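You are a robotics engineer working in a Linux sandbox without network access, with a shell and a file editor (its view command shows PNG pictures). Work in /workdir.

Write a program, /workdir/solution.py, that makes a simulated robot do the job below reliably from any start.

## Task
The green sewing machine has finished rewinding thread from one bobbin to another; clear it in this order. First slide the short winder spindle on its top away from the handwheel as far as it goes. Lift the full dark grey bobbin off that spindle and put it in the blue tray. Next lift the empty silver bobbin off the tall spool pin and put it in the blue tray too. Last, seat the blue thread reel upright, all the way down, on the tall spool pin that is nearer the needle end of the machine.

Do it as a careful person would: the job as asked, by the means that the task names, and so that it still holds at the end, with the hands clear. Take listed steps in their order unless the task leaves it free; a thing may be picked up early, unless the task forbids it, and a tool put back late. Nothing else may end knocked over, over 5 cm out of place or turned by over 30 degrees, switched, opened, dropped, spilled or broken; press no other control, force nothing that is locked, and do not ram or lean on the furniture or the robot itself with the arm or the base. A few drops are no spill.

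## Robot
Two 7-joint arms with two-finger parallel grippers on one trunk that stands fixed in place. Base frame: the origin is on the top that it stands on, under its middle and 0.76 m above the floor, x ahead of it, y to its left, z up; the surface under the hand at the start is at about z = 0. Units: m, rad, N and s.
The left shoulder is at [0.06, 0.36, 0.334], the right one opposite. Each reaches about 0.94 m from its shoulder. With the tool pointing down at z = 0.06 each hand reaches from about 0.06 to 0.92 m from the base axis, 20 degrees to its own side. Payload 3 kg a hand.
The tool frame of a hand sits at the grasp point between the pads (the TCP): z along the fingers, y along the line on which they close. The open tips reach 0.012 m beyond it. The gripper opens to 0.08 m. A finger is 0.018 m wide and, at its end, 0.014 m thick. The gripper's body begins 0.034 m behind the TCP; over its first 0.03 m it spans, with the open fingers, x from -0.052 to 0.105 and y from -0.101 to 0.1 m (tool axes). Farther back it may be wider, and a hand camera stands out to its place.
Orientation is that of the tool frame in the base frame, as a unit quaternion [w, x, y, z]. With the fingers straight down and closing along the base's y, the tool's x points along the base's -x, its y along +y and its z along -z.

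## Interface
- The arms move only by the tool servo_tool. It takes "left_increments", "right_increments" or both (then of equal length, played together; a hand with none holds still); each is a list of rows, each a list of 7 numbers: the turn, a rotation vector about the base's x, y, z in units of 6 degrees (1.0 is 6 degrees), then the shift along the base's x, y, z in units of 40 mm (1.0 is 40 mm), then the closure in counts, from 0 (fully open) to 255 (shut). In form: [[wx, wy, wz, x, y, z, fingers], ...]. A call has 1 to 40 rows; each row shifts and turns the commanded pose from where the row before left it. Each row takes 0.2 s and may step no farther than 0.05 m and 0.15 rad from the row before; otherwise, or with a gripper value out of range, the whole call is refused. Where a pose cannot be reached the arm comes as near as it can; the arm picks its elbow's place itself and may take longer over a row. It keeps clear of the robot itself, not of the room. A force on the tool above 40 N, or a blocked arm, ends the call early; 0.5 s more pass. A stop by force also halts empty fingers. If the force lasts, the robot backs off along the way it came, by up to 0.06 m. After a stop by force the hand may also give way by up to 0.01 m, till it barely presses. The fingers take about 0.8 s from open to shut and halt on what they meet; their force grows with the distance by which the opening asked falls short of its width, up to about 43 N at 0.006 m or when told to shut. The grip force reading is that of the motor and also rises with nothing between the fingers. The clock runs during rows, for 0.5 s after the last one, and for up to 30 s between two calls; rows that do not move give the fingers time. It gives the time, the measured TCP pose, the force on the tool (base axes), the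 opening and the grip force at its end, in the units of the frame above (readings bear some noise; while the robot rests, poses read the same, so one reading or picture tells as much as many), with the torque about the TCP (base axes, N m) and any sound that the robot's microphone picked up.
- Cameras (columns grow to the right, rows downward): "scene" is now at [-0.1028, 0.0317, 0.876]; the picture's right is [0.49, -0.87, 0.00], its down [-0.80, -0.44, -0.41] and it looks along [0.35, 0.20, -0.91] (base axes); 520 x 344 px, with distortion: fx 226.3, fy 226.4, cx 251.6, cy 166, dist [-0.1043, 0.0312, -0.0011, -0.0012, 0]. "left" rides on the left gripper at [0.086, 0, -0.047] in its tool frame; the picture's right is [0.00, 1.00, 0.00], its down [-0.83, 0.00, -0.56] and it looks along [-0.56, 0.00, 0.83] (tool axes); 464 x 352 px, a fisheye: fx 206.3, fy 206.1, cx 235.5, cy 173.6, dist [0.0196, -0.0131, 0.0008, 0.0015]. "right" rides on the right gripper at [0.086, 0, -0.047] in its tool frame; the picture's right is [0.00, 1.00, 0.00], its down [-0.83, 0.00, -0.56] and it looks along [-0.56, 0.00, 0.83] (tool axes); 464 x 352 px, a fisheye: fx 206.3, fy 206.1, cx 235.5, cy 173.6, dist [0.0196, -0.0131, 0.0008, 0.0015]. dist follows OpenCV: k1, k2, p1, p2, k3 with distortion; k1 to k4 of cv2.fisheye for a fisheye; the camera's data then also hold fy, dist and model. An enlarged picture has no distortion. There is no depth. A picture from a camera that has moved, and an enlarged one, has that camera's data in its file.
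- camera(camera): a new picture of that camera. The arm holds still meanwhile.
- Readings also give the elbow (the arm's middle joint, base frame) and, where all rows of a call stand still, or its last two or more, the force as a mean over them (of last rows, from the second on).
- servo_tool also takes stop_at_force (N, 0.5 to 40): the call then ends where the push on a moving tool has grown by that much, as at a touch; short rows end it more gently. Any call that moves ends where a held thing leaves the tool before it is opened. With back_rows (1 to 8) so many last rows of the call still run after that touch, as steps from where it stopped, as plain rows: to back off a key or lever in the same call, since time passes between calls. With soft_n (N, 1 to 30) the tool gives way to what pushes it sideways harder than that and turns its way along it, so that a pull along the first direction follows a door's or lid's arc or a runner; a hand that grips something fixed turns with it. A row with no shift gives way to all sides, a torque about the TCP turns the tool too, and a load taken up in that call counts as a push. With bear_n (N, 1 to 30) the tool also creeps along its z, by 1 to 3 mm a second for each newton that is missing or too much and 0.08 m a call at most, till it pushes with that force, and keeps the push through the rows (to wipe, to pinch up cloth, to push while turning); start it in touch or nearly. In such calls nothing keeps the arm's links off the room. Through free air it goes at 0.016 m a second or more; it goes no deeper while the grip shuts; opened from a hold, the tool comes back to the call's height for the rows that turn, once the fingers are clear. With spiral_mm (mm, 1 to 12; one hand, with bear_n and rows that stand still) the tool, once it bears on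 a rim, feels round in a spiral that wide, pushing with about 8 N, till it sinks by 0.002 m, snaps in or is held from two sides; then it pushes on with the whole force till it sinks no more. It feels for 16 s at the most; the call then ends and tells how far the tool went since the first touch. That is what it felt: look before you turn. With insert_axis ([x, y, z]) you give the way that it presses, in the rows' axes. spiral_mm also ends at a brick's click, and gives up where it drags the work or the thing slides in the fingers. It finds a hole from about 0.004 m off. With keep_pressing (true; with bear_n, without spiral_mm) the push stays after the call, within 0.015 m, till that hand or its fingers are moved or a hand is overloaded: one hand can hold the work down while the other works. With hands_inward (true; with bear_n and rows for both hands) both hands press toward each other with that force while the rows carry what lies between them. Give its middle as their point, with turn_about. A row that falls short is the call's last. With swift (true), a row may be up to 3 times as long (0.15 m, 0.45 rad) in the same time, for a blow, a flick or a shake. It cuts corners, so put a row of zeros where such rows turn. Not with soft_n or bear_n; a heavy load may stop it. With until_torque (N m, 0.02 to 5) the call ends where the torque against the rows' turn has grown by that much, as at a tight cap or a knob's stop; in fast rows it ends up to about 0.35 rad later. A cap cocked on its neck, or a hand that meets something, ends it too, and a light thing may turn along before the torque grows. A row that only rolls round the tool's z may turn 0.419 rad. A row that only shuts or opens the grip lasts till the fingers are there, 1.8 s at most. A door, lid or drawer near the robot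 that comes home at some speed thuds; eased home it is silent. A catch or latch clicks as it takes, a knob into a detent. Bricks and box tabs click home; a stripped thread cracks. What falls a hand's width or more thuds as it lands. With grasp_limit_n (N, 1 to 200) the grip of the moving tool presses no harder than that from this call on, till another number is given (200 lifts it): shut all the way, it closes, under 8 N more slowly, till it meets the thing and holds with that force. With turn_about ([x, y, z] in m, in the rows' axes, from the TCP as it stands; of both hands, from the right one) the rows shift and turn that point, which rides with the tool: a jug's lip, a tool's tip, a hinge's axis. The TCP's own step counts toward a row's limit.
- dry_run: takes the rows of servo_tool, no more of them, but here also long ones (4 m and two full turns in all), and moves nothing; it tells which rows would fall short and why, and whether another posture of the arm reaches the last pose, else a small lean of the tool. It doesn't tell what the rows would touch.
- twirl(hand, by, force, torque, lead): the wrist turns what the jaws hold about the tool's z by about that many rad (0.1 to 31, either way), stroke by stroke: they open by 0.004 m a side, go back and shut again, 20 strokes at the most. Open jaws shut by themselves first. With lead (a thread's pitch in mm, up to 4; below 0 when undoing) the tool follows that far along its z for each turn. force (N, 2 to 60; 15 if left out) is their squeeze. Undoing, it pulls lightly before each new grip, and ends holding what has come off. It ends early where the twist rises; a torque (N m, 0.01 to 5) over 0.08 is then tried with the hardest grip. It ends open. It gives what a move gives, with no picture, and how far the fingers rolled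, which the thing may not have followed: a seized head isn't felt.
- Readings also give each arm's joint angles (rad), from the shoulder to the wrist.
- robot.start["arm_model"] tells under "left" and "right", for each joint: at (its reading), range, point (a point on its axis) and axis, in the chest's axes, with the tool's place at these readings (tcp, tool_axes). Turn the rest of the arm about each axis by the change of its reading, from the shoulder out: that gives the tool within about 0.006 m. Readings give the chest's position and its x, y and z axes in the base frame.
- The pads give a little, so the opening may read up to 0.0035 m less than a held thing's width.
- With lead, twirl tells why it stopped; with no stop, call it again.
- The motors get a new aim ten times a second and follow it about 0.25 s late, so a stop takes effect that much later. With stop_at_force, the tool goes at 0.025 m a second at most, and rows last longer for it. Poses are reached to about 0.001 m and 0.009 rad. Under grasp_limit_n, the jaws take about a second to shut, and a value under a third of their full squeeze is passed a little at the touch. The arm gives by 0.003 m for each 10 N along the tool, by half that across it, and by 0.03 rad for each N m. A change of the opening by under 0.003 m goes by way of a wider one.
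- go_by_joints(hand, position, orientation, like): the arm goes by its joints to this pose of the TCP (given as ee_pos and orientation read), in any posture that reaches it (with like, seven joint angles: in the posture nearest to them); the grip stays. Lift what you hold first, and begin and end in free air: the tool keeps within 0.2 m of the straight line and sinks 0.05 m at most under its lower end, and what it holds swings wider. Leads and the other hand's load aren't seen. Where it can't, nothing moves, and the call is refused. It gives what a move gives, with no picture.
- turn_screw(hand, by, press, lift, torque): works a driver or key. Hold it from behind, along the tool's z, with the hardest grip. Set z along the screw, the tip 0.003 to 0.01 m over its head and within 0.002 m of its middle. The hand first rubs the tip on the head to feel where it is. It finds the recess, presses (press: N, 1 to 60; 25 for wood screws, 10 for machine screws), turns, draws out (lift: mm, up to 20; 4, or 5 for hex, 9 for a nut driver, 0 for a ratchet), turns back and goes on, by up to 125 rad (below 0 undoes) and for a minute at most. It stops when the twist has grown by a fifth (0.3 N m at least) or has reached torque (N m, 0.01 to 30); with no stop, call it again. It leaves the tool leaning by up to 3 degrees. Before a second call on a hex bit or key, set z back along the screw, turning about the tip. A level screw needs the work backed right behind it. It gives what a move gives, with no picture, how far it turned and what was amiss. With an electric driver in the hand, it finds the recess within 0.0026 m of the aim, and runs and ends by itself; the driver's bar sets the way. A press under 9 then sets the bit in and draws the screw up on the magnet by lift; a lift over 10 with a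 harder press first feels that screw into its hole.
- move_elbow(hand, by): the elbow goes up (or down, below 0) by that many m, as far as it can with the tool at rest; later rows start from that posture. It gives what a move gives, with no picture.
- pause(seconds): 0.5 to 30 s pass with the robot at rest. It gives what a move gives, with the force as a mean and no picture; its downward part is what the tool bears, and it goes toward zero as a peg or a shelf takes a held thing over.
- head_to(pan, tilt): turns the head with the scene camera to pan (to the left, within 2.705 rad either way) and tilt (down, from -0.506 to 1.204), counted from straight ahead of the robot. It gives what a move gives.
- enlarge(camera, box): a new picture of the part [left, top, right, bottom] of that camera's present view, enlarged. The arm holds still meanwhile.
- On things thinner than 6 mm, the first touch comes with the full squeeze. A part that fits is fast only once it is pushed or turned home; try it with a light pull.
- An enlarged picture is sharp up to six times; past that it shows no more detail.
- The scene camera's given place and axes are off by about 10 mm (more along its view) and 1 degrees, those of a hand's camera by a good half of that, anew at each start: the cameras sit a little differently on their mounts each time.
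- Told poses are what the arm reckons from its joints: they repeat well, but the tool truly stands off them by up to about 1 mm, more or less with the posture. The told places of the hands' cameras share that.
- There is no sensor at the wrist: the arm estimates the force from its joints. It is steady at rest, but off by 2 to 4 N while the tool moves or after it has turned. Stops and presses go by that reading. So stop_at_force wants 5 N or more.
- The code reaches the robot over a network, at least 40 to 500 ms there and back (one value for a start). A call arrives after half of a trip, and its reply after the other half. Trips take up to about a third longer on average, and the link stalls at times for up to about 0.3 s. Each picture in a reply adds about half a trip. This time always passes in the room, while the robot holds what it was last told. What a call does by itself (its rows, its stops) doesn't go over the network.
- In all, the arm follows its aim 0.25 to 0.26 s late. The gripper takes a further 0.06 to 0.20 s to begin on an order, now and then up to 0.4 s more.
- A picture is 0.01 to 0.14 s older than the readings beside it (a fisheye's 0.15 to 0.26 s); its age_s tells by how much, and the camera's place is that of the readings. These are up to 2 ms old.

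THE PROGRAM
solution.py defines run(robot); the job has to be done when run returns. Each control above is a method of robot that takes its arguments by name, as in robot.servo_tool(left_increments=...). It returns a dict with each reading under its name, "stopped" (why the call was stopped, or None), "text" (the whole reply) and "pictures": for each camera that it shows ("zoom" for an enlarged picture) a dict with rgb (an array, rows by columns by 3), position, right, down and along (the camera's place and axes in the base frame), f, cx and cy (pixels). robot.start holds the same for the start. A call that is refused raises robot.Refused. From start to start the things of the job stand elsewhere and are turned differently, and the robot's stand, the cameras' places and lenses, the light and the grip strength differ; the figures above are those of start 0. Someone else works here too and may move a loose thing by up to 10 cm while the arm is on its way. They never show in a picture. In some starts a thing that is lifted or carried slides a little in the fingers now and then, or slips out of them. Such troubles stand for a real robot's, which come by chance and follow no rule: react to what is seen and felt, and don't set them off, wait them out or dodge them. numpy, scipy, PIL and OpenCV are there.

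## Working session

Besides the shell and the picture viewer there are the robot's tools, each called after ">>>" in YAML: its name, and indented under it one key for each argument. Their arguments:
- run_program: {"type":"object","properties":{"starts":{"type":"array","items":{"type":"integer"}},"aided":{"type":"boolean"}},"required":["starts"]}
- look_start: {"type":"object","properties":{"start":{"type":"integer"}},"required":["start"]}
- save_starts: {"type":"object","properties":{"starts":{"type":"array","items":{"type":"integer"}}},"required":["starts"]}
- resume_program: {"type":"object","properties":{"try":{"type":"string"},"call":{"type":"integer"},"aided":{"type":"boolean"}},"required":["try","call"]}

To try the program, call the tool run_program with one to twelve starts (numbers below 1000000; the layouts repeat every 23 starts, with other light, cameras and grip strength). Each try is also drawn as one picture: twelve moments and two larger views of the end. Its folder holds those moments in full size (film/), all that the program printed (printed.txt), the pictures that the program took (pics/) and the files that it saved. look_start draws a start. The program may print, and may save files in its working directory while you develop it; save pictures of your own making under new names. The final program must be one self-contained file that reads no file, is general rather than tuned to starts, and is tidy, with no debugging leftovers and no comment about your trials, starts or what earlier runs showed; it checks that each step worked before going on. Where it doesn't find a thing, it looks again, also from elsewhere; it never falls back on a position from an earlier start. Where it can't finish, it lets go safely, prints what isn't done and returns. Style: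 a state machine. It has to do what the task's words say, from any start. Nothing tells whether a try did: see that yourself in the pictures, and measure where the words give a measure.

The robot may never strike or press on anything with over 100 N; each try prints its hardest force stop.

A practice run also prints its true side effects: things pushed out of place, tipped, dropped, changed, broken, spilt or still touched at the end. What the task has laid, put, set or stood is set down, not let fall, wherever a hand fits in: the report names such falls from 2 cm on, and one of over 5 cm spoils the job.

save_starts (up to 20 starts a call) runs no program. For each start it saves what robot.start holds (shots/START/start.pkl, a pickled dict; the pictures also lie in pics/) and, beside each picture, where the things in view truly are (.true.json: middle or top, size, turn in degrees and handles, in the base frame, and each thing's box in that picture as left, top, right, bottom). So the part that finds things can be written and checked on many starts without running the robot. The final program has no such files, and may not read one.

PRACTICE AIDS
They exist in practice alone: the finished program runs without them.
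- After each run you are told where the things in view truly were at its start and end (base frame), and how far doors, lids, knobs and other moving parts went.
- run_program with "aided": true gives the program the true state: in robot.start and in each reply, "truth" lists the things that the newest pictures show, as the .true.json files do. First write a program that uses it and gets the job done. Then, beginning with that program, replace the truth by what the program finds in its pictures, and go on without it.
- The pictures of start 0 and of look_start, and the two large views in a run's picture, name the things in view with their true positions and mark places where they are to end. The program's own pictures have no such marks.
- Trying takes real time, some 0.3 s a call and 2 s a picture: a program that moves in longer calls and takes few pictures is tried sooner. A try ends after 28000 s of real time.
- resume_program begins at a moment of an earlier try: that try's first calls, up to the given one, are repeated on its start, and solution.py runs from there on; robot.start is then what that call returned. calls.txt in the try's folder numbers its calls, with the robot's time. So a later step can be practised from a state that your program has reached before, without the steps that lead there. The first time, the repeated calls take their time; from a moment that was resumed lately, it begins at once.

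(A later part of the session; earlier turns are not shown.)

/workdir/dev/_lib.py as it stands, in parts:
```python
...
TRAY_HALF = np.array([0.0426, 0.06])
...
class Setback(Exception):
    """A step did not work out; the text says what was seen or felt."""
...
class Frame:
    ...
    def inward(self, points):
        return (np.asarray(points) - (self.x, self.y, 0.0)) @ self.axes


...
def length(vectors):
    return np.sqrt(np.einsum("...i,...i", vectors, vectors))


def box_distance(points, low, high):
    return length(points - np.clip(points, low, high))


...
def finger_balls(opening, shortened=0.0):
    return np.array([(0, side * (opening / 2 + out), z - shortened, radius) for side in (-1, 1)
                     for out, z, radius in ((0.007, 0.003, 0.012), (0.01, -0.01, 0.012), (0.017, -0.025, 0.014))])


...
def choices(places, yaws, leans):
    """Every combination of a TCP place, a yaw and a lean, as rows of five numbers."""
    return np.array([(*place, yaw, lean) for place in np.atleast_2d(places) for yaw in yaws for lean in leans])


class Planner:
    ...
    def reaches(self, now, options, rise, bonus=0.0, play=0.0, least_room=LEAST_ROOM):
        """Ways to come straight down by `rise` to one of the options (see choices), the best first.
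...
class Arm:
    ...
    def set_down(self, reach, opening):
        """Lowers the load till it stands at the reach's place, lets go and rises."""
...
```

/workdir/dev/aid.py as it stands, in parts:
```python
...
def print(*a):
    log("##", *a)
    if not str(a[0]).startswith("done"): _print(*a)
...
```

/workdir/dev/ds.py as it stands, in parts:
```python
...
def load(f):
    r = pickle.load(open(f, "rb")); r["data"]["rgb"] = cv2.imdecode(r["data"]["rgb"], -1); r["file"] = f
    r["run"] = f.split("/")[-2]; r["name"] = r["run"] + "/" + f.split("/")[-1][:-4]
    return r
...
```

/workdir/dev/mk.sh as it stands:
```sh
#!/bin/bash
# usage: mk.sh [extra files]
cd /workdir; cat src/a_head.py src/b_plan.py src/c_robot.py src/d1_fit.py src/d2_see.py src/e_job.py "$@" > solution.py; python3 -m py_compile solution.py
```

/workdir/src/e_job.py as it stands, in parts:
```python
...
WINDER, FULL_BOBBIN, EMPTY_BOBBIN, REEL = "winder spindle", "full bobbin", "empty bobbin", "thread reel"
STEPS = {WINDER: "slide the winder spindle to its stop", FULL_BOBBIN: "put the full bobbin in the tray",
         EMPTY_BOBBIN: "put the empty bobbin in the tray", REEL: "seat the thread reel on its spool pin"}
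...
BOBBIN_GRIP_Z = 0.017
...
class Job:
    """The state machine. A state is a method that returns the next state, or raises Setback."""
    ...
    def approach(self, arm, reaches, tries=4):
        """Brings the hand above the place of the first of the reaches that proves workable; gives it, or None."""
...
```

```bash
cd /workdir; cut -c1-190 runs/058_start1002/log.txt | grep -v "match 0.00\|find_bobbin -> None" | head -90; echo; cut -c1-190 runs/059_start1008/log.txt | grep -v "match 0.00\|find_bobbin -> None" | head -60
```

```text
[125.7] call 3 survey w0.0293/0.08
    p1 find_machine -> [0.3514 0.338  0.23  ] [] 0.1s
  [141.0] approach left [0.3964 0.338  0.46  ] yaw 0 lean 34.0 room 0.076 [-0.97 -0.47  0.82  2.01  0.19  2.04 -0.27]
    p2 mount_error -> [ 0.0022  0.0003  0.0001 -0.0005 -0.0008 -0.0031] [0.9] 1.8s
    p3 find_deck -> (0.3878 0.3505 -0.3) [0.84] 0.8s
    p4 find_tray -> (0.2282 0.0282 -5.3) [1.0] 0.5s
    p5 find_reel -> [0.1058 0.0808 0.028 ] [0. 0. 1.] [0.96] 0.5s
  [158.1] approach left [ 0.2422 -0.0249  0.15  ] yaw -75 lean 40.0 room 0.112 [ 0.12  0.7   1.13  2.08 -0.57  1.57  0.33]
    p6 find_tray -> (0.2291 0.0204 -5.1) [0.99] 0.6s
    p7 tray_contents -> 1073 points [] 0.0s
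[158.1] call 25 take_bobbin w0.0293/0.08
  [166.0] approach left [0.3878 0.3505 0.296 ] yaw -0 lean 40.0 room 0.015 [-0.33 -0.25  0.33  2.19  0.05  1.88 -0.05]
    p8 find_bobbin -> [0.3869 0.3515 0.279 ] [0.42] 1.2s
[184.0] call 41 search_bobbin w0.0155/0.08
  [190.6] approach left [ 0.2432 -0.0327  0.15  ] yaw -75 lean 40.0 room 0.093 [ 0.51  0.45  0.7   2.08 -0.32  1.45  0.11]
    p10 find_tray -> (0.2294 0.0205 -5.3) [0.99] 0.7s
    p11 tray_contents -> 1073 points [] 0.0s
  [196.1] approach left [0.4088 0.3373 0.46  ] yaw -0 lean 34.0 room 0.104 [ 0.   -0.26  0.04  1.99  0.03  2.    0.04]
    p12 find_deck -> (0.3881 0.3502 -0.4) [0.89] 0.8s
    p39 find_bobbin -> [ 0.4299 -0.0138  0.    ] [0.63] 0.4s
    p39 shows_windows -> False [] 0.0s
    p48 match_bobbin_on_edge -> [-0.0749  0.3004  0.    ] yaw 95 match 0.36 [] 0.1s
    p50 match_bobbin_on_edge -> [ 0.0859 -0.0249  0.    ] yaw 85 match 0.43 [] 0.1s
    p51 match_bobbin_on_edge -> [0.0871 0.0228 0.    ] yaw 95 match 0.45 [] 0.2s
    p54 find_bobbin -> [0.5811 0.2672 0.    ] [0.62] 0.3s
    p54 shows_windows -> False [] 0.0s
    p55 find_bobbin -> [0.5853 0.2329 0.    ] [0.67] 0.2s
    p55 shows_windows -> False [] 0.0s
    p63 match_bobbin_on_edge -> [0.0872 0.0223 0.    ] yaw 95 match 0.45 [] 0.2s
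  [244.5] approach left [0.24 0.12 0.42] yaw -30 lean 34.0 room 0.110 [-0.33 -0.75  0.86  2.22  0.42  2.07 -0.23]
  [262.5] approach left [0.46 0.   0.42] yaw 0 lean 34.0 room 0.162 [0.04 0.3  0.66 1.51 0.2  1.84 0.73]
    p92 find_bobbin -> [0.6744 0.2563 0.    ] [0.79] 0.5s
    p92 shows_windows -> False [] 0.0s
    p95 match_bobbin_on_edge -> [0.3775 0.2077 0.    ] yaw 85 match 0.38 [] 0.1s
    p96 find_bobbin -> [0.6516 0.3095 0.    ] [0.75] 0.4s
    p96 shows_windows -> False [] 0.0s
    p97 find_bobbin -> [0.6546 0.2422 0.    ] [0.75] 0.4s
    p97 shows_windows -> False [] 0.0s
    p99 match_bobbin_on_edge -> [0.3268 0.2254 0.    ] yaw 65 match 0.15 [] 0.2s
  [278.5] approach left [0.56 0.35 0.44] yaw 30 lean 34.0 room 0.177 [-0.39  0.18  0.33  1.56  0.22  1.95  0.5 ]
    p105 match_bobbin_on_edge -> [0.4243 0.4793 0.    ] yaw 170 match 0.58 [] 0.1s
    p113 find_bobbin -> [0.6611 0.4146 0.    ] [0.68] 0.4s
    p113 shows_windows -> False [] 0.0s
    p115 find_bobbin -> [0.6908 0.4647 0.    ] [0.74] 0.5s
    p115 shows_windows -> False [] 0.0s
    p116 find_bobbin -> [0.7476 0.4503 0.    ] [0.69] 0.4s
    p116 shows_windows -> False [] 0.0s
    p117 find_bobbin -> [0.6999 0.4176 0.    ] [0.64] 0.4s
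    p117 shows_windows -> False [] 0.0s
    p119 find_bobbin -> [0.7161 0.4461 0.    ] [0.7] 0.6s
    p119 shows_windows -> True [] 0.0s
[278.5] call 173 retrieve_bobbin w0.0155/0.08
  [300.8] approach left [0.7161 0.4461 0.017 ] yaw -70 lean 40.0 room 0.016 [-0.47  0.96  0.7   1.46 -1.18  1.51 -0.65]
## retrieve_bobbin: the empty bobbin is no longer where it was
[302.0] call 200 regroup w0.0395/0.08
[325.7] call 202 survey w0.0395/0.08
  [331.1] approach left [0.409  0.3371 0.46  ] yaw -0 lean 34.0 room 0.105 [-1.   -0.43  0.87  1.98  0.19  2.04 -0.25]
    p141 find_deck -> (0.3882 0.3509 -0.4) [0.9] 0.5s
    p142 find_tray -> (0.2291 0.0204 -5.2) [1.0] 0.4s
    p143 find_reel -> [0.1067 0.0729 0.028 ] [0. 0. 1.] [0.97] 0.3s
[333.6] call 210 take_bobbin w0.0395/0.08
  [340.1] approach left [0.3882 0.3509 0.296 ] yaw -0 lean 40.0 room 0.015 [-1.   -0.4   0.91  2.19  0.16  1.91 -0.26]
    p144 find_bobbin -> [0.3869 0.3515 0.279 ] [0.42] 0.7s
[356.9] call 225 search_bobbin w0.0155/0.08
  [363.7] approach left [ 0.2431 -0.0328  0.15  ] yaw -75 lean 40.0 room 0.105 [ 0.3   0.56  0.93  2.07 -0.43  1.5   0.21]
    p146 find_tray -> (0.2291 0.0204 -5.3) [0.99] 0.6s
    p147 tray_contents -> 1072 points [] 0.0s
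  [369.6] approach left [0.4091 0.3378 0.46  ] yaw -0 lean 34.0 room 0.104 [-0.17 -0.26  0.19  1.99  0.05  2.01 -0.  ]
    p148 find_deck -> (0.3882 0.3506 -0.4) [0.87] 0.5s
    p179 find_bobbin -> [ 0.43   -0.0142  0.    ] [0.66] 0.3s
    p179 shows_windows -> False [] 0.0s
    p186 match_bobbin_on_edge -> [0.087  0.0227 0.    ] yaw 95 match 0.44 [] 0.1s
    p188 match_bobbin_on_edge -> [ 0.0834 -0.025   0.    ] yaw 170 match 0.43 [] 0.1s
    p189 match_bobbin_on_edge -> [-0.0022  0.4591  0.    ] yaw 75 match 0.48 [] 0.1s
    p190 match_bobbin_on_edge -> [-0.0749  0.3004  0.    ] yaw 95 match 0.36 [] 0.1s
    p193 find_bobbin -> [0.5853 0.2329 0.    ] [0.67] 0.2s
    p193 shows_windows -> False [] 0.0s
    p202 find_bobbin -> [ 0.4376 -0.0205  0.    ] [0.62] 0.5s
    p202 shows_windows -> False [] 0.0s
    p205 match_bobbin_on_edge -> [0.0871 0.0229 0.    ] yaw 95 match 0.45 [] 0.0s
    p207 match_bobbin_on_edge -> [ 0.0835 -0.023   0.    ] yaw 170 match 0.41 [] 0.1s
  [416.8] approach left [0.24 0.12 0.42] yaw -30 lean 34.0 room 0.112 [-0.32 -0.75  0.86  2.22  0.42  2.06 -0.22]
  [431.9] approach left [0.46 0.   0.42] yaw 0 lean 34.0 room 0.162 [0.04 0.3  0.66 1.51 0.2  1.84 0.73]
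    p231 find_bobbin -> [0.6609 0.2357 0.    ] [0.76] 0.4s
    p231 shows_windows -> False [] 0.0s
    p235 match_bobbin_on_edge -> [0.381  0.2135 0.    ] yaw 80 match 0.38 [] 0.1s
    p237 find_bobbin -> [0.688  0.2539 0.    ] [0.71] 0.4s
    p237 shows_windows -> False [] 0.0s
    p241 find_bobbin -> [0.6591 0.1922 0.    ] [0.65] 0.4s
    p241 shows_windows -> False [] 0.0s

[127.4] call 3 survey w0.01/0.08
    p1 find_machine -> [0.3004 0.367  0.23  ] [] 0.1s
  [142.5] approach left [0.3454 0.367  0.46  ] yaw 0 lean 34.0 room 0.076 [-0.92 -0.63  0.68  2.16  0.15  2.05 -0.41]
    p2 mount_error -> [ 0.0037  0.0012  0.0004  0.0022 -0.0049  0.0127] [0.9] 1.2s
    p3 find_deck -> (0.3392 0.4010 -0.2) [0.85] 0.6s
    p4 find_tray -> (0.1878 0.0650 -3.8) [1.0] 0.5s
    p5 find_reel -> None [0.35] 0.4s
    p6 find_reel -> [0.288  0.1035 0.028 ] [0. 0. 1.] [0.98] 0.4s
  [160.6] approach left [0.2031 0.0122 0.15  ] yaw -74 lean 40.0 room 0.078 [ 0.02  0.59  1.22  2.27 -0.48  1.46  0.35]
    p7 find_tray -> (0.1788 0.0699 -4.9) [1.0] 0.6s
    p8 tray_contents -> 721 points [] 0.0s
[160.6] call 26 take_bobbin w0.03/0.08
  [168.7] approach left [0.3392 0.401  0.296 ] yaw -0 lean 40.0 room 0.015 [-0.41 -0.4   0.28  2.33 -0.02  1.88 -0.19]
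    p9 find_bobbin -> [0.337  0.4016 0.279 ] [0.43] 1.0s
[186.3] call 43 search_bobbin w0.0155/0.08
  [192.6] approach left [0.1932 0.0168 0.15  ] yaw -75 lean 40.0 room 0.071 [ 0.46  0.27  0.77  2.32 -0.21  1.34  0.1 ]
    p11 find_tray -> (0.1785 0.0701 -4.9) [1.0] 1.1s
    p12 tray_contents -> 714 points [] 0.0s
  [200.6] approach left [0.3602 0.3879 0.46  ] yaw -0 lean 34.0 room 0.104 [-0.08 -0.4   0.02  2.13 -0.04  2.01 -0.08]
    p13 find_deck -> (0.3394 0.4015 -0.2) [0.88] 0.9s
    p41 find_bobbin -> [ 0.3023 -0.0155  0.    ] [0.81] 0.3s
    p41 shows_windows -> True [] 0.0s
[227.6] call 85 retrieve_bobbin w0.0155/0.08
  [241.5] approach right [ 0.3023 -0.0155  0.017 ] yaw 90 lean 0.0 room 0.024 [ 0.05  0.21  0.82  2.64 -0.42  0.39 -0.31]
    p42 mount_error -> [-0.0004 -0.0007 -0.0083  0.0003  0.0041 -0.0058] [0.9] 1.2s
    p44 find_bobbin -> [ 0.3014 -0.0164  0.    ] [0.79] 1.0s
    p44 shows_windows -> True [] 0.0s
    p45 find_bobbin -> [ 0.3014 -0.0164  0.    ] [0.8] 0.8s
    p46 find_bobbin -> [ 0.3013 -0.0168  0.    ] [0.96] 0.8s
[263.2] call 107 stow_bobbin w0.0155/0.019
  [268.9] approach right [0.1928 0.017  0.15  ] yaw -75 lean 40.0 room 0.041 [ 0.46 -0.14  0.78  2.78  1.91  0.48  0.77]
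    p47 find_tray -> (0.1793 0.0707 -5.1) [1.0] 0.6s
    p48 tray_contents -> 812 points [] 0.0s
    p47 find_reel -> [0.2798 0.1073 0.028 ] [0. 0. 1.] [0.91] 0.7s
    p49 find_reel -> [0.2798 0.1065 0.028 ] [0. 0. 1.] [0.99] 0.4s
    p50 find_tray -> (0.1803 0.0672 -5.6) [1.0] 0.3s
    servo_tool t 284.8 at [0.1751, 0.0653, 0.0212] F [-1.7, -0.6, 1.3] w 0.018 stopped touch {}
  [294.4] approach right [0.1935 0.0176 0.15  ] yaw -75 lean 40.0 room 0.043 [ 0.94 -0.1   0.3   2.77  1.91  0.42  0.74]
    p51 find_tray -> (0.1793 0.0701 -5.7) [0.99] 0.6s
    p52 tray_contents -> 1139 points [] 0.0s
## done: put the empty bobbin in the tray
[300.8] call 127 take_reel w0.0155/0.026
    p54 find_reel -> [0.279  0.1084 0.028 ] [0. 0. 1.] [0.96] 0.3s
  [315.7] approach left [0.279  0.1084 0.034 ] yaw -147 lean 36.31694502105643 room 0.023 [ 0.04 -0.01  1.    2.81 -1.09  0.72 -0.53]
    p55 find_reel -> [0.2795 0.1074 0.028 ] [0. 0. 1.] [0.94] 0.4s
    p56 find_reel -> [0.2791 0.1072 0.028 ] [0. 0. 1.] [1.0] 0.4s
[328.5] call 144 seat_reel w0.0283/0.026
  [335.7] approach left [0.3394 0.4015 0.313 ] yaw -0 lean 36.31694502105643 room 0.015 [-0.48 -0.47  0.32  2.26  0.    1.95 -0.24]
    p57 find_felt -> [0.3401 0.4017 0.279 ] [1.0] 0.1s
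    p58 find_held_reel -> [0.3723 0.4017 0.3908] [-0.003 -0.001  1.   ] [0.9, 0.95] 2.7s
    servo_tool t 352.7 at [0.3421, 0.4023, 0.3129] F [-1.4, 1.2, 2.1] w 0.0283 stopped touch {}
[356.1] call 160 press_reel_home w0.0462/0.026
  [358.7] approach left [0.3394 0.4015 0.323 ] yaw -0 lean 34.0 room 0.019 [-0.47 -0.49  0.31  2.3   0.01  1.9  -0.24]
    p59 reel_height_on_pin -> 0.0012711823576967915 [0.92, 0.48, 0.44, 0.17, 0.17] 1.2s
## done: seat the thread reel on its spool pin
[358.7] call 164 withdraw w0.0462/0.026
```

```bash
cd /workdir; for r in 052_start1002 053_start1008 056_start51; do echo $r; head -3 runs/$r/calls.txt | cut -c1-150; sed -n '78,100p' runs/$r/calls.txt | cut -c1-110 | head -24; done
```

```text
052_start1002
1 2.2 s go_by_joints
2 3.2 s go_by_joints
3 5.6 s go_by_joints
78 114.4 s enlarge
79 115.5 s enlarge
80 119.5 s servo_tool
81 119.6 s camera
82 119.8 s camera
83 119.9 s camera
84 120.2 s dry_run
85 124.2 s servo_tool
86 128.5 s servo_tool
87 130.9 s go_by_joints
88 133.9 s go_by_joints
89 135.0 s go_by_joints
90 136.1 s head_to
91 136.2 s camera
92 139.3 s go_by_joints
93 139.4 s dry_run
94 140.4 s servo_tool
95 141.6 s servo_tool
96 141.7 s enlarge
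97 143.9 s camera
98 146.8 s go_by_joints
99 146.9 s enlarge
100 150.5 s enlarge
053_start1008
1 2.9 s go_by_joints
2 3.9 s go_by_joints
3 6.8 s go_by_joints
78 114.6 s dry_run
79 115.6 s servo_tool
80 115.7 s camera
81 116.6 s enlarge
82 117.5 s enlarge
83 121.1 s go_by_joints
84 121.2 s camera
85 121.4 s camera
86 121.5 s camera
87 121.8 s dry_run
88 125.8 s servo_tool
89 129.3 s servo_tool
90 131.7 s go_by_joints
91 134.7 s go_by_joints
92 135.8 s go_by_joints
93 136.8 s head_to
94 137.0 s camera
95 140.2 s go_by_joints
96 140.3 s dry_run
97 141.3 s servo_tool
98 142.5 s servo_tool
99 142.6 s enlarge
100 144.0 s camera
056_start51
1 2.1 s go_by_joints
2 4.9 s go_by_joints
3 6.2 s head_to
78 122.2 s dry_run
79 123.2 s servo_tool
80 123.3 s camera
81 124.2 s enlarge
82 127.5 s go_by_joints
83 129.6 s go_by_joints
84 129.7 s dry_run
85 131.7 s servo_tool
86 132.9 s servo_tool
87 133.9 s servo_tool
88 133.9 s enlarge
89 136.0 s servo_tool
90 139.5 s servo_tool
91 139.6 s enlarge
92 142.2 s servo_tool
93 143.8 s servo_tool
94 145.4 s servo_tool
95 149.5 s servo_tool
96 149.6 s camera
97 149.8 s camera
98 149.9 s camera
99 150.2 s dry_run
100 152.8 s servo_tool
```

>>> resume_program:
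  try: "052_start1002"
  call: 86
  aided: true

```text
start 1002: the program ran to its end; ended at 386 s after 236 calls; force stops 0; side effects: none; picture: runs/060_start1002/film.png
truly, at the start (base frame, m): bobbin middle [0.362, 0.179, 0.287], turned 0.0 degrees; blue bobbin tray top [0.23, 0.02, 0.003], turned 85.0 degrees; empty bobbin middle [0.39, 0.352, 0.285], turned 0.0 degrees; thread reel middle [0.108, 0.072, 0.028], turned 113.0 degrees; green sewing machine left spool pin top [0.39, 0.352, 0.279], turned -90.0 degrees; green sewing machine carry grip middle [0.368, 0.288, 0.28], turned to -0.0 degrees (shut 0.0, open 90.0); green sewing machine handwheel middle [0.37, 0.137, 0.218], turned to -0.0 degrees (shut 0.0, open 360.0); green sewing machine tension dial middle [0.315, 0.383, 0.228], turned to 60.0 degrees (shut 0.0, open 180.0); green sewing machine stitch length slider middle [0.314, 0.229, 0.223], slid to 0.022 (shut 0.0, open 0.033); green sewing machine run button middle [0.318, 0.383, 0.203], slid to -0.0 (shut 0.0, open 0.003); green sewing machine stitch dial middle [0.31, 0.224, 0.135], turned to 0.0 degrees (shut 0.0, open 250.0); green sewing machine middle [0.367, 0.336, 0.172], turned -90.0 degrees; green sewing machine reverse lever middle [0.309, 0.168, 0.102], slid to -0.0 (shut 0.0, open 0.012)
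truly, at the end (base frame, m): green sewing machine bobbin winder middle [0.362, 0.19, 0.278], slid to 0.0 (shut 0.0, open 0.011); bobbin middle [0.245, 0.001, 0.01], turned 110.0 degrees; blue bobbin tray top [0.23, 0.02, 0.003], turned 85.0 degrees; empty bobbin middle [0.229, 0.039, 0.01], turned 19.0 degrees; thread reel middle [0.39, 0.352, 0.307], turned 113.0 degrees; green sewing machine left spool pin top [0.39, 0.352, 0.279], turned -90.0 degrees; green sewing machine presser foot lever middle [0.433, 0.442, 0.151], turned to 69.8 degrees (shut 0.0, open 70.0); lid middle [0.565, 0.64, 0.069], turned -90.0 degrees; green sewing machine tension dial middle [0.316, 0.383, 0.228], turned to 60.0 degrees (shut 0.0, open 180.0); green sewing machine carry grip middle [0.368, 0.288, 0.28], turned to -0.0 degrees (shut 0.0, open 90.0); thread cone middle [0.485, 0.67, 0.048], turned 0.0 degrees; button jar middle [0.565, 0.64, 0.037], turned -90.0 degrees
truly, parts that move: green sewing machine carry grip turns from 0 (shut) to 90 (open) degrees: -0 at the start, -0 to -0 on the way, -0 at the end; green sewing machine handwheel turns from 0 (shut) to 360 (open) degrees: -0 at the start, -0 to -0 on the way, -0 at the end; green sewing machine tension dial turns from 0 (shut) to 180 (open) degrees: 60 at the start, 60 to 60 on the way, 60 at the end; green sewing machine stitch length slider slides from 0 (shut) to 33 (open) mm: 22 at the start, 22 to 22 on the way, 22 at the end; green sewing machine run button slides from 0 (shut) to 3 (open) mm: -0 at the start, -0 to -0 on the way, -0 at the end; green sewing machine stitch dial turns from 0 (shut) to 250 (open) degrees: 0 at the start, 0 to 0 on the way, 0 at the end; green sewing machine reverse lever slides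 from 0 (shut) to 12 (open) mm: -0 at the start, -0 to -0 on the way, -0 at the end; green sewing machine power switch slides from 0 (shut) to 8 (open) mm: 0 at the start, 0 to 0 on the way, -0 at the end
the empty bobbin is not to be seen
not done: put the empty bobbin in the tray
```

>>> resume_program:
  try: "053_start1008"
  call: 89
  aided: true

```text
start 1008: the program ran to its end; ended at 527 s after 254 calls; force stops 0; side effects: bobbin bare was dropped, not set down; picture: runs/061_start1008/film.png
truly, at the start (base frame, m): bobbin middle [0.312, 0.229, 0.287], turned 0.0 degrees; blue bobbin tray top [0.18, 0.07, 0.003], turned 85.0 degrees; empty bobbin middle [0.34, 0.402, 0.285], turned 0.0 degrees; thread reel middle [0.28, 0.107, 0.028], turned -61.0 degrees; green sewing machine left spool pin top [0.34, 0.402, 0.279], turned -90.0 degrees; green sewing machine carry grip middle [0.318, 0.338, 0.28], turned to -0.0 degrees (shut 0.0, open 90.0); green sewing machine tension dial middle [0.265, 0.433, 0.228], turned to 60.0 degrees (shut 0.0, open 180.0); green sewing machine stitch length slider middle [0.264, 0.279, 0.223], slid to 0.022 (shut 0.0, open 0.033); green sewing machine handwheel middle [0.32, 0.187, 0.218], turned to -0.0 degrees (shut 0.0, open 360.0); green sewing machine middle [0.317, 0.386, 0.172], turned -90.0 degrees
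truly, at the end (base frame, m): green sewing machine bobbin winder middle [0.312, 0.24, 0.278], slid to 0.0 (shut 0.0, open 0.011); bobbin middle [0.181, 0.086, 0.01], turned 89.0 degrees; blue bobbin tray top [0.18, 0.07, 0.003], turned 85.0 degrees; empty bobbin middle [0.193, 0.047, 0.01], turned 29.0 degrees; thread reel middle [0.34, 0.401, 0.307], turned -12.0 degrees; green sewing machine left spool pin top [0.34, 0.402, 0.279], turned -90.0 degrees; green sewing machine presser foot lever middle [0.383, 0.492, 0.151], turned to 69.8 degrees (shut 0.0, open 70.0); green sewing machine carry grip middle [0.318, 0.338, 0.28], turned to -0.0 degrees (shut 0.0, open 90.0); lid middle [0.515, 0.69, 0.069], turned -90.0 degrees; green sewing machine tension dial middle [0.266, 0.433, 0.228], turned to 60.0 degrees (shut 0.0, open 180.0); button jar middle [0.515, 0.69, 0.037], turned -90.0 degrees
truly, parts that move: green sewing machine carry grip turns from 0 (shut) to 90 (open) degrees: -0 at the start, -0 to -0 on the way, -0 at the end; green sewing machine tension dial turns from 0 (shut) to 180 (open) degrees: 60 at the start, 60 to 60 on the way, 60 at the end; green sewing machine stitch length slider slides from 0 (shut) to 33 (open) mm: 22 at the start, 22 to 22 on the way, 22 at the end; green sewing machine handwheel turns from 0 (shut) to 360 (open) degrees: -0 at the start, -0 to -0 on the way, -0 at the end; green sewing machine reverse lever slides from 0 (shut) to 12 (open) mm: -0 at the start, -0 to -0 on the way, -0 at the end; green sewing machine power switch slides from 0 (shut) to 8 (open) mm: 0 at the start, 0 to 0 on the way, 0 at the end; green sewing machine winder shaft turns from 0 (shut) to 360 (open) degrees: 9.4 at the start, 9.4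 to 9.4 on the way, 9.4 at the end; green sewing machine stitch dial turns from 0 (shut) to 250 (open) degrees: 0 at the start, 0 to 0 on the way, 0 at the end
retrieve_bobbin: no clear way to the empty bobbin
retrieve_bobbin: no clear way to the empty bobbin
retrieve_bobbin: no clear way to the empty bobbin
retrieve_bobbin: no clear way to the empty bobbin
retrieve_bobbin: no clear way to the empty bobbin
the empty bobbin can't be picked up
not done: put the empty bobbin in the tray
```

```bash
cd /workdir; for r in runs/06[01]_*; do echo $r; cut -c1-190 $r/log.txt | grep -v "match 0.[0-4]\|find_bobbin -> None\|False\|find_tray\|find_deck" | sed -n '8,60p'; done
```

```text
runs/060_start1002
[160.6] call 23 take_bobbin w0.0301/0.08
  [168.8] approach left [0.3881 0.3504 0.296 ] yaw -0 lean 40.0 room 0.015 [-0.34 -0.25  0.33  2.19  0.05  1.88 -0.05]
    p8 find_bobbin -> [0.3872 0.3512 0.279 ] [0.43] 1.2s
[186.5] call 40 search_bobbin w0.0155/0.08
  [193.4] approach left [ 0.2431 -0.0327  0.15  ] yaw -75 lean 40.0 room 0.093 [ 0.51  0.45  0.7   2.08 -0.31  1.45  0.11]
    p11 tray_contents -> 1077 points [] 0.0s
  [199.5] approach left [0.409  0.3373 0.46  ] yaw -0 lean 34.0 room 0.104 [ 0.02 -0.26  0.03  1.99  0.03  2.    0.04]
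    p55 find_bobbin -> [0.5852 0.233  0.    ] [0.67] 0.3s
  [260.6] approach left [0.24 0.12 0.42] yaw -30 lean 34.0 room 0.109 [-0.33 -0.75  0.86  2.22  0.42  2.07 -0.23]
  [279.9] approach left [0.46 0.   0.42] yaw 0 lean 34.0 room 0.162 [0.06 0.3  0.63 1.51 0.21 1.85 0.72]
    p91 find_bobbin -> [0.6449 0.293  0.    ] [0.76] 0.4s
    p94 find_bobbin -> [0.6614 0.1737 0.    ] [0.62] 0.4s
    p95 find_bobbin -> [0.6528 0.2101 0.    ] [0.64] 0.4s
    p99 find_bobbin -> [0.6871 0.2811 0.    ] [0.76] 0.4s
  [293.6] approach left [0.56 0.35 0.44] yaw 30 lean 34.0 room 0.177 [-0.36  0.17  0.29  1.56  0.22  1.95  0.5 ]
    p105 match_bobbin_on_edge -> [0.4237 0.4802 0.    ] yaw 170 match 0.58 [] 0.1s
    p114 find_bobbin -> [0.7123 0.4187 0.    ] [0.68] 0.5s
    p116 find_bobbin -> [0.7013 0.4681 0.    ] [0.73] 0.5s
    p118 find_bobbin -> [0.6951 0.438  0.    ] [0.75] 0.5s
  [309.7] approach left [0.22 0.45 0.45] yaw 30 lean 34.0 room 0.113 [-0.4  -0.78 -0.08  2.42 -0.01  2.09  0.08]
## the empty bobbin is not to be seen
[309.7] call 194 take_reel w0.0155/0.08
    p139 find_reel -> [0.1066 0.073  0.028 ] [0. 0. 1.] [0.96] 0.3s
  [337.3] approach left [0.1066 0.073  0.034 ] yaw -2 lean 37.40914009520062 room 0.024 [-0.63  0.23  1.72  2.87  0.55  0.7   0.61]
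    p140 find_reel -> [0.1076 0.0713 0.028 ] [0. 0. 1.] [1.0] 0.4s
    p141 find_reel -> [0.1078 0.0717 0.028 ] [0. 0. 1.] [1.0] 0.6s
[350.1] call 210 seat_reel w0.0267/0.08
    REFUSED go_by_joints was refused: it found no way there; nothing moved [-0.76 -0.12  1.5   2.06  0.47  2.    0.22]
  [359.2] approach left [0.3881 0.3504 0.313 ] yaw -0 lean 37.40914009520062 room 0.016 [-0.9  -0.42  0.78  2.11  0.15  1.99 -0.25]
    p142 find_felt -> [0.3892 0.3511 0.279 ] [1.0] 0.1s
    p143 find_held_reel -> [0.4227 0.3499 0.3907] [0.004 0.004 1.   ] [0.97, 0.98] 3.2s
    servo_tool t 376.6 at [0.3898, 0.3521, 0.3127] F [0.0, -0.9, 2.7] w 0.0266 stopped touch {}
[380.0] call 228 press_reel_home w0.0466/0.08
  [382.6] approach left [0.3881 0.3504 0.323 ] yaw -0 lean 34.0 room 0.019 [-0.82 -0.44  0.71  2.16  0.16  1.91 -0.24]
    p144 reel_height_on_pin -> 0.0012864789837452248 [0.98, 0.48, 0.46, 0.29, 0.19] 0.8s
## done: seat the thread reel on its spool pin
[382.6] call 232 withdraw w0.0466/0.08
## not done: put the empty bobbin in the tray
runs/061_start1008
[160.7] call 22 take_bobbin w0.03/0.08
  [169.3] approach left [0.3395 0.401  0.296 ] yaw -0 lean 40.0 room 0.015 [-0.41 -0.4   0.28  2.33 -0.02  1.88 -0.19]
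    p8 find_bobbin -> [0.3372 0.402  0.279 ] [0.43] 1.0s
[188.3] call 39 search_bobbin w0.0155/0.08
  [196.0] approach left [0.1934 0.0166 0.15  ] yaw -75 lean 40.0 room 0.071 [ 0.44  0.27  0.79  2.32 -0.22  1.35  0.1 ]
    p11 tray_contents -> 1060 points [] 0.0s
  [204.1] approach left [0.3604 0.3879 0.46  ] yaw -0 lean 34.0 room 0.104 [-0.09 -0.4   0.02  2.12 -0.04  2.01 -0.08]
    p42 find_bobbin -> [ 0.4624 -0.2775  0.    ] [0.7] 0.4s
    p45 find_bobbin -> [0.501  0.3069 0.    ] [0.66] 0.6s
    p57 find_bobbin -> [0.5009 0.3071 0.    ] [0.66] 0.3s
  [296.4] approach left [0.24 0.12 0.42] yaw -30 lean 34.0 room 0.111 [-0.32 -0.75  0.86  2.22  0.42  2.06 -0.23]
  [327.0] approach left [0.46 0.   0.42] yaw 0 lean 34.0 room 0.161 [0.05 0.3  0.65 1.51 0.21 1.85 0.73]
    p95 match_bobbin_on_edge -> [0.2615 0.3004 0.    ] yaw 25 match -0.00 [] 0.5s
    p97 match_bobbin_on_edge -> [0.299 0.3   0.   ] yaw 100 match 0.50 [] 0.2s
  [345.5] approach left [0.56 0.35 0.44] yaw 30 lean 34.0 room 0.214 [-0.36  0.18  0.3   1.55  0.22  1.95  0.5 ]
    p106 match_bobbin_on_edge -> [0.3577 0.5525 0.    ] yaw 165 match 0.63 [] 0.3s
[345.5] call 175 retrieve_bobbin w0.0155/0.08
  [372.1] approach left None
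  [372.1] approach right None
  [372.1] approach left None
  [372.1] approach right None
  [372.1] approach left None
  [372.1] approach right None
  [372.1] approach left None
  [372.1] approach right None
## retrieve_bobbin: no clear way to the empty bobbin
[372.1] call 176 regroup w0.0155/0.08
[372.1] call 176 survey w0.0155/0.08
  [378.3] approach left [0.3606 0.3885 0.46  ] yaw -0 lean 34.0 room 0.104 [-0.97 -0.57  0.7   2.12  0.12  2.03 -0.43]
    p125 find_reel -> [0.2795 0.1083 0.028 ] [0. 0. 1.] [0.96] 0.7s
[381.7] call 183 retrieve_bobbin w0.0155/0.08
  [381.7] approach left None
  [381.7] approach right None
  [381.7] approach left None
  [381.7] approach right None
  [381.7] approach left None
  [381.7] approach right None
  [381.7] approach left None
  [381.7] approach right None
## retrieve_bobbin: no clear way to the empty bobbin
[381.7] call 183 regroup w0.0155/0.08
[381.7] call 183 survey w0.0155/0.08
  [393.6] approach left [0.3607 0.3883 0.46  ] yaw -0 lean 34.0 room 0.104 [-0.97 -0.57  0.71  2.12  0.12  2.03 -0.43]
    p128 find_reel -> [0.2795 0.1083 0.028 ] [0. 0. 1.] [0.98] 0.5s
[397.8] call 190 retrieve_bobbin w0.0155/0.08
  [397.8] approach left None
  [397.8] approach right None
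  [397.8] approach left None
  [397.8] approach right None
  [397.8] approach left None
  [397.8] approach right None
  [397.8] approach left None
  [397.8] approach right None
```

```bash
cd /workdir; cat > dev/edgedrop.py <<'EOF'


# ---- practice only: stand each bobbin on edge somewhere, then let the job go on (without the reel)
_rng = np.random.default_rng()
_STOOD = set()
_stow = Job.stow_bobbin
def _stow2(self):
    arm = self.carrier
    name = arm.load.name
    if name in _STOOD:
        return _stow(self)
    _STOOD.add(name)
    arm.load.lean = -27
    for _ in range(60):
        spot = np.array([_rng.uniform(.1, .5), _rng.uniform(-.12, .25), BOBBIN_GRIP_Z])
        if box_distance(self.tray.inward(spot)[:2], -TRAY_HALF, TRAY_HALF) < 0.03: continue
        if self.reel and length(self.reel.middle - spot) < 0.07: continue
        planner = self.planner(arm, finger_balls(arm.load.opening, 0.018))
        reach = self.approach(arm, planner.reaches(arm.joints, choices(spot, _rng.uniform(-180, 180, 3), [-27]), 0.07), 1)
        if reach: break
    arm.set_down(reach, 0.04)
    print("INJECT", name, np.round(spot, 3), round(reach.yaw))
    raise Setback("injected")
_stow2.__name__ = "stow_bobbin"
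Job.stow_bobbin = _stow2
del STEPS[REEL]
EOF
cat dev/noreel.py; dev/mk.sh dev/aid.py dev/edgedrop.py
```

```text
# ---- leave the reel step out
_ns = Job.next_step
def _ns2(self):
    return self.withdraw if self.to_do == [REEL] else _ns(self)
_ns2.__name__ = "next_step"
Job.next_step = _ns2
```

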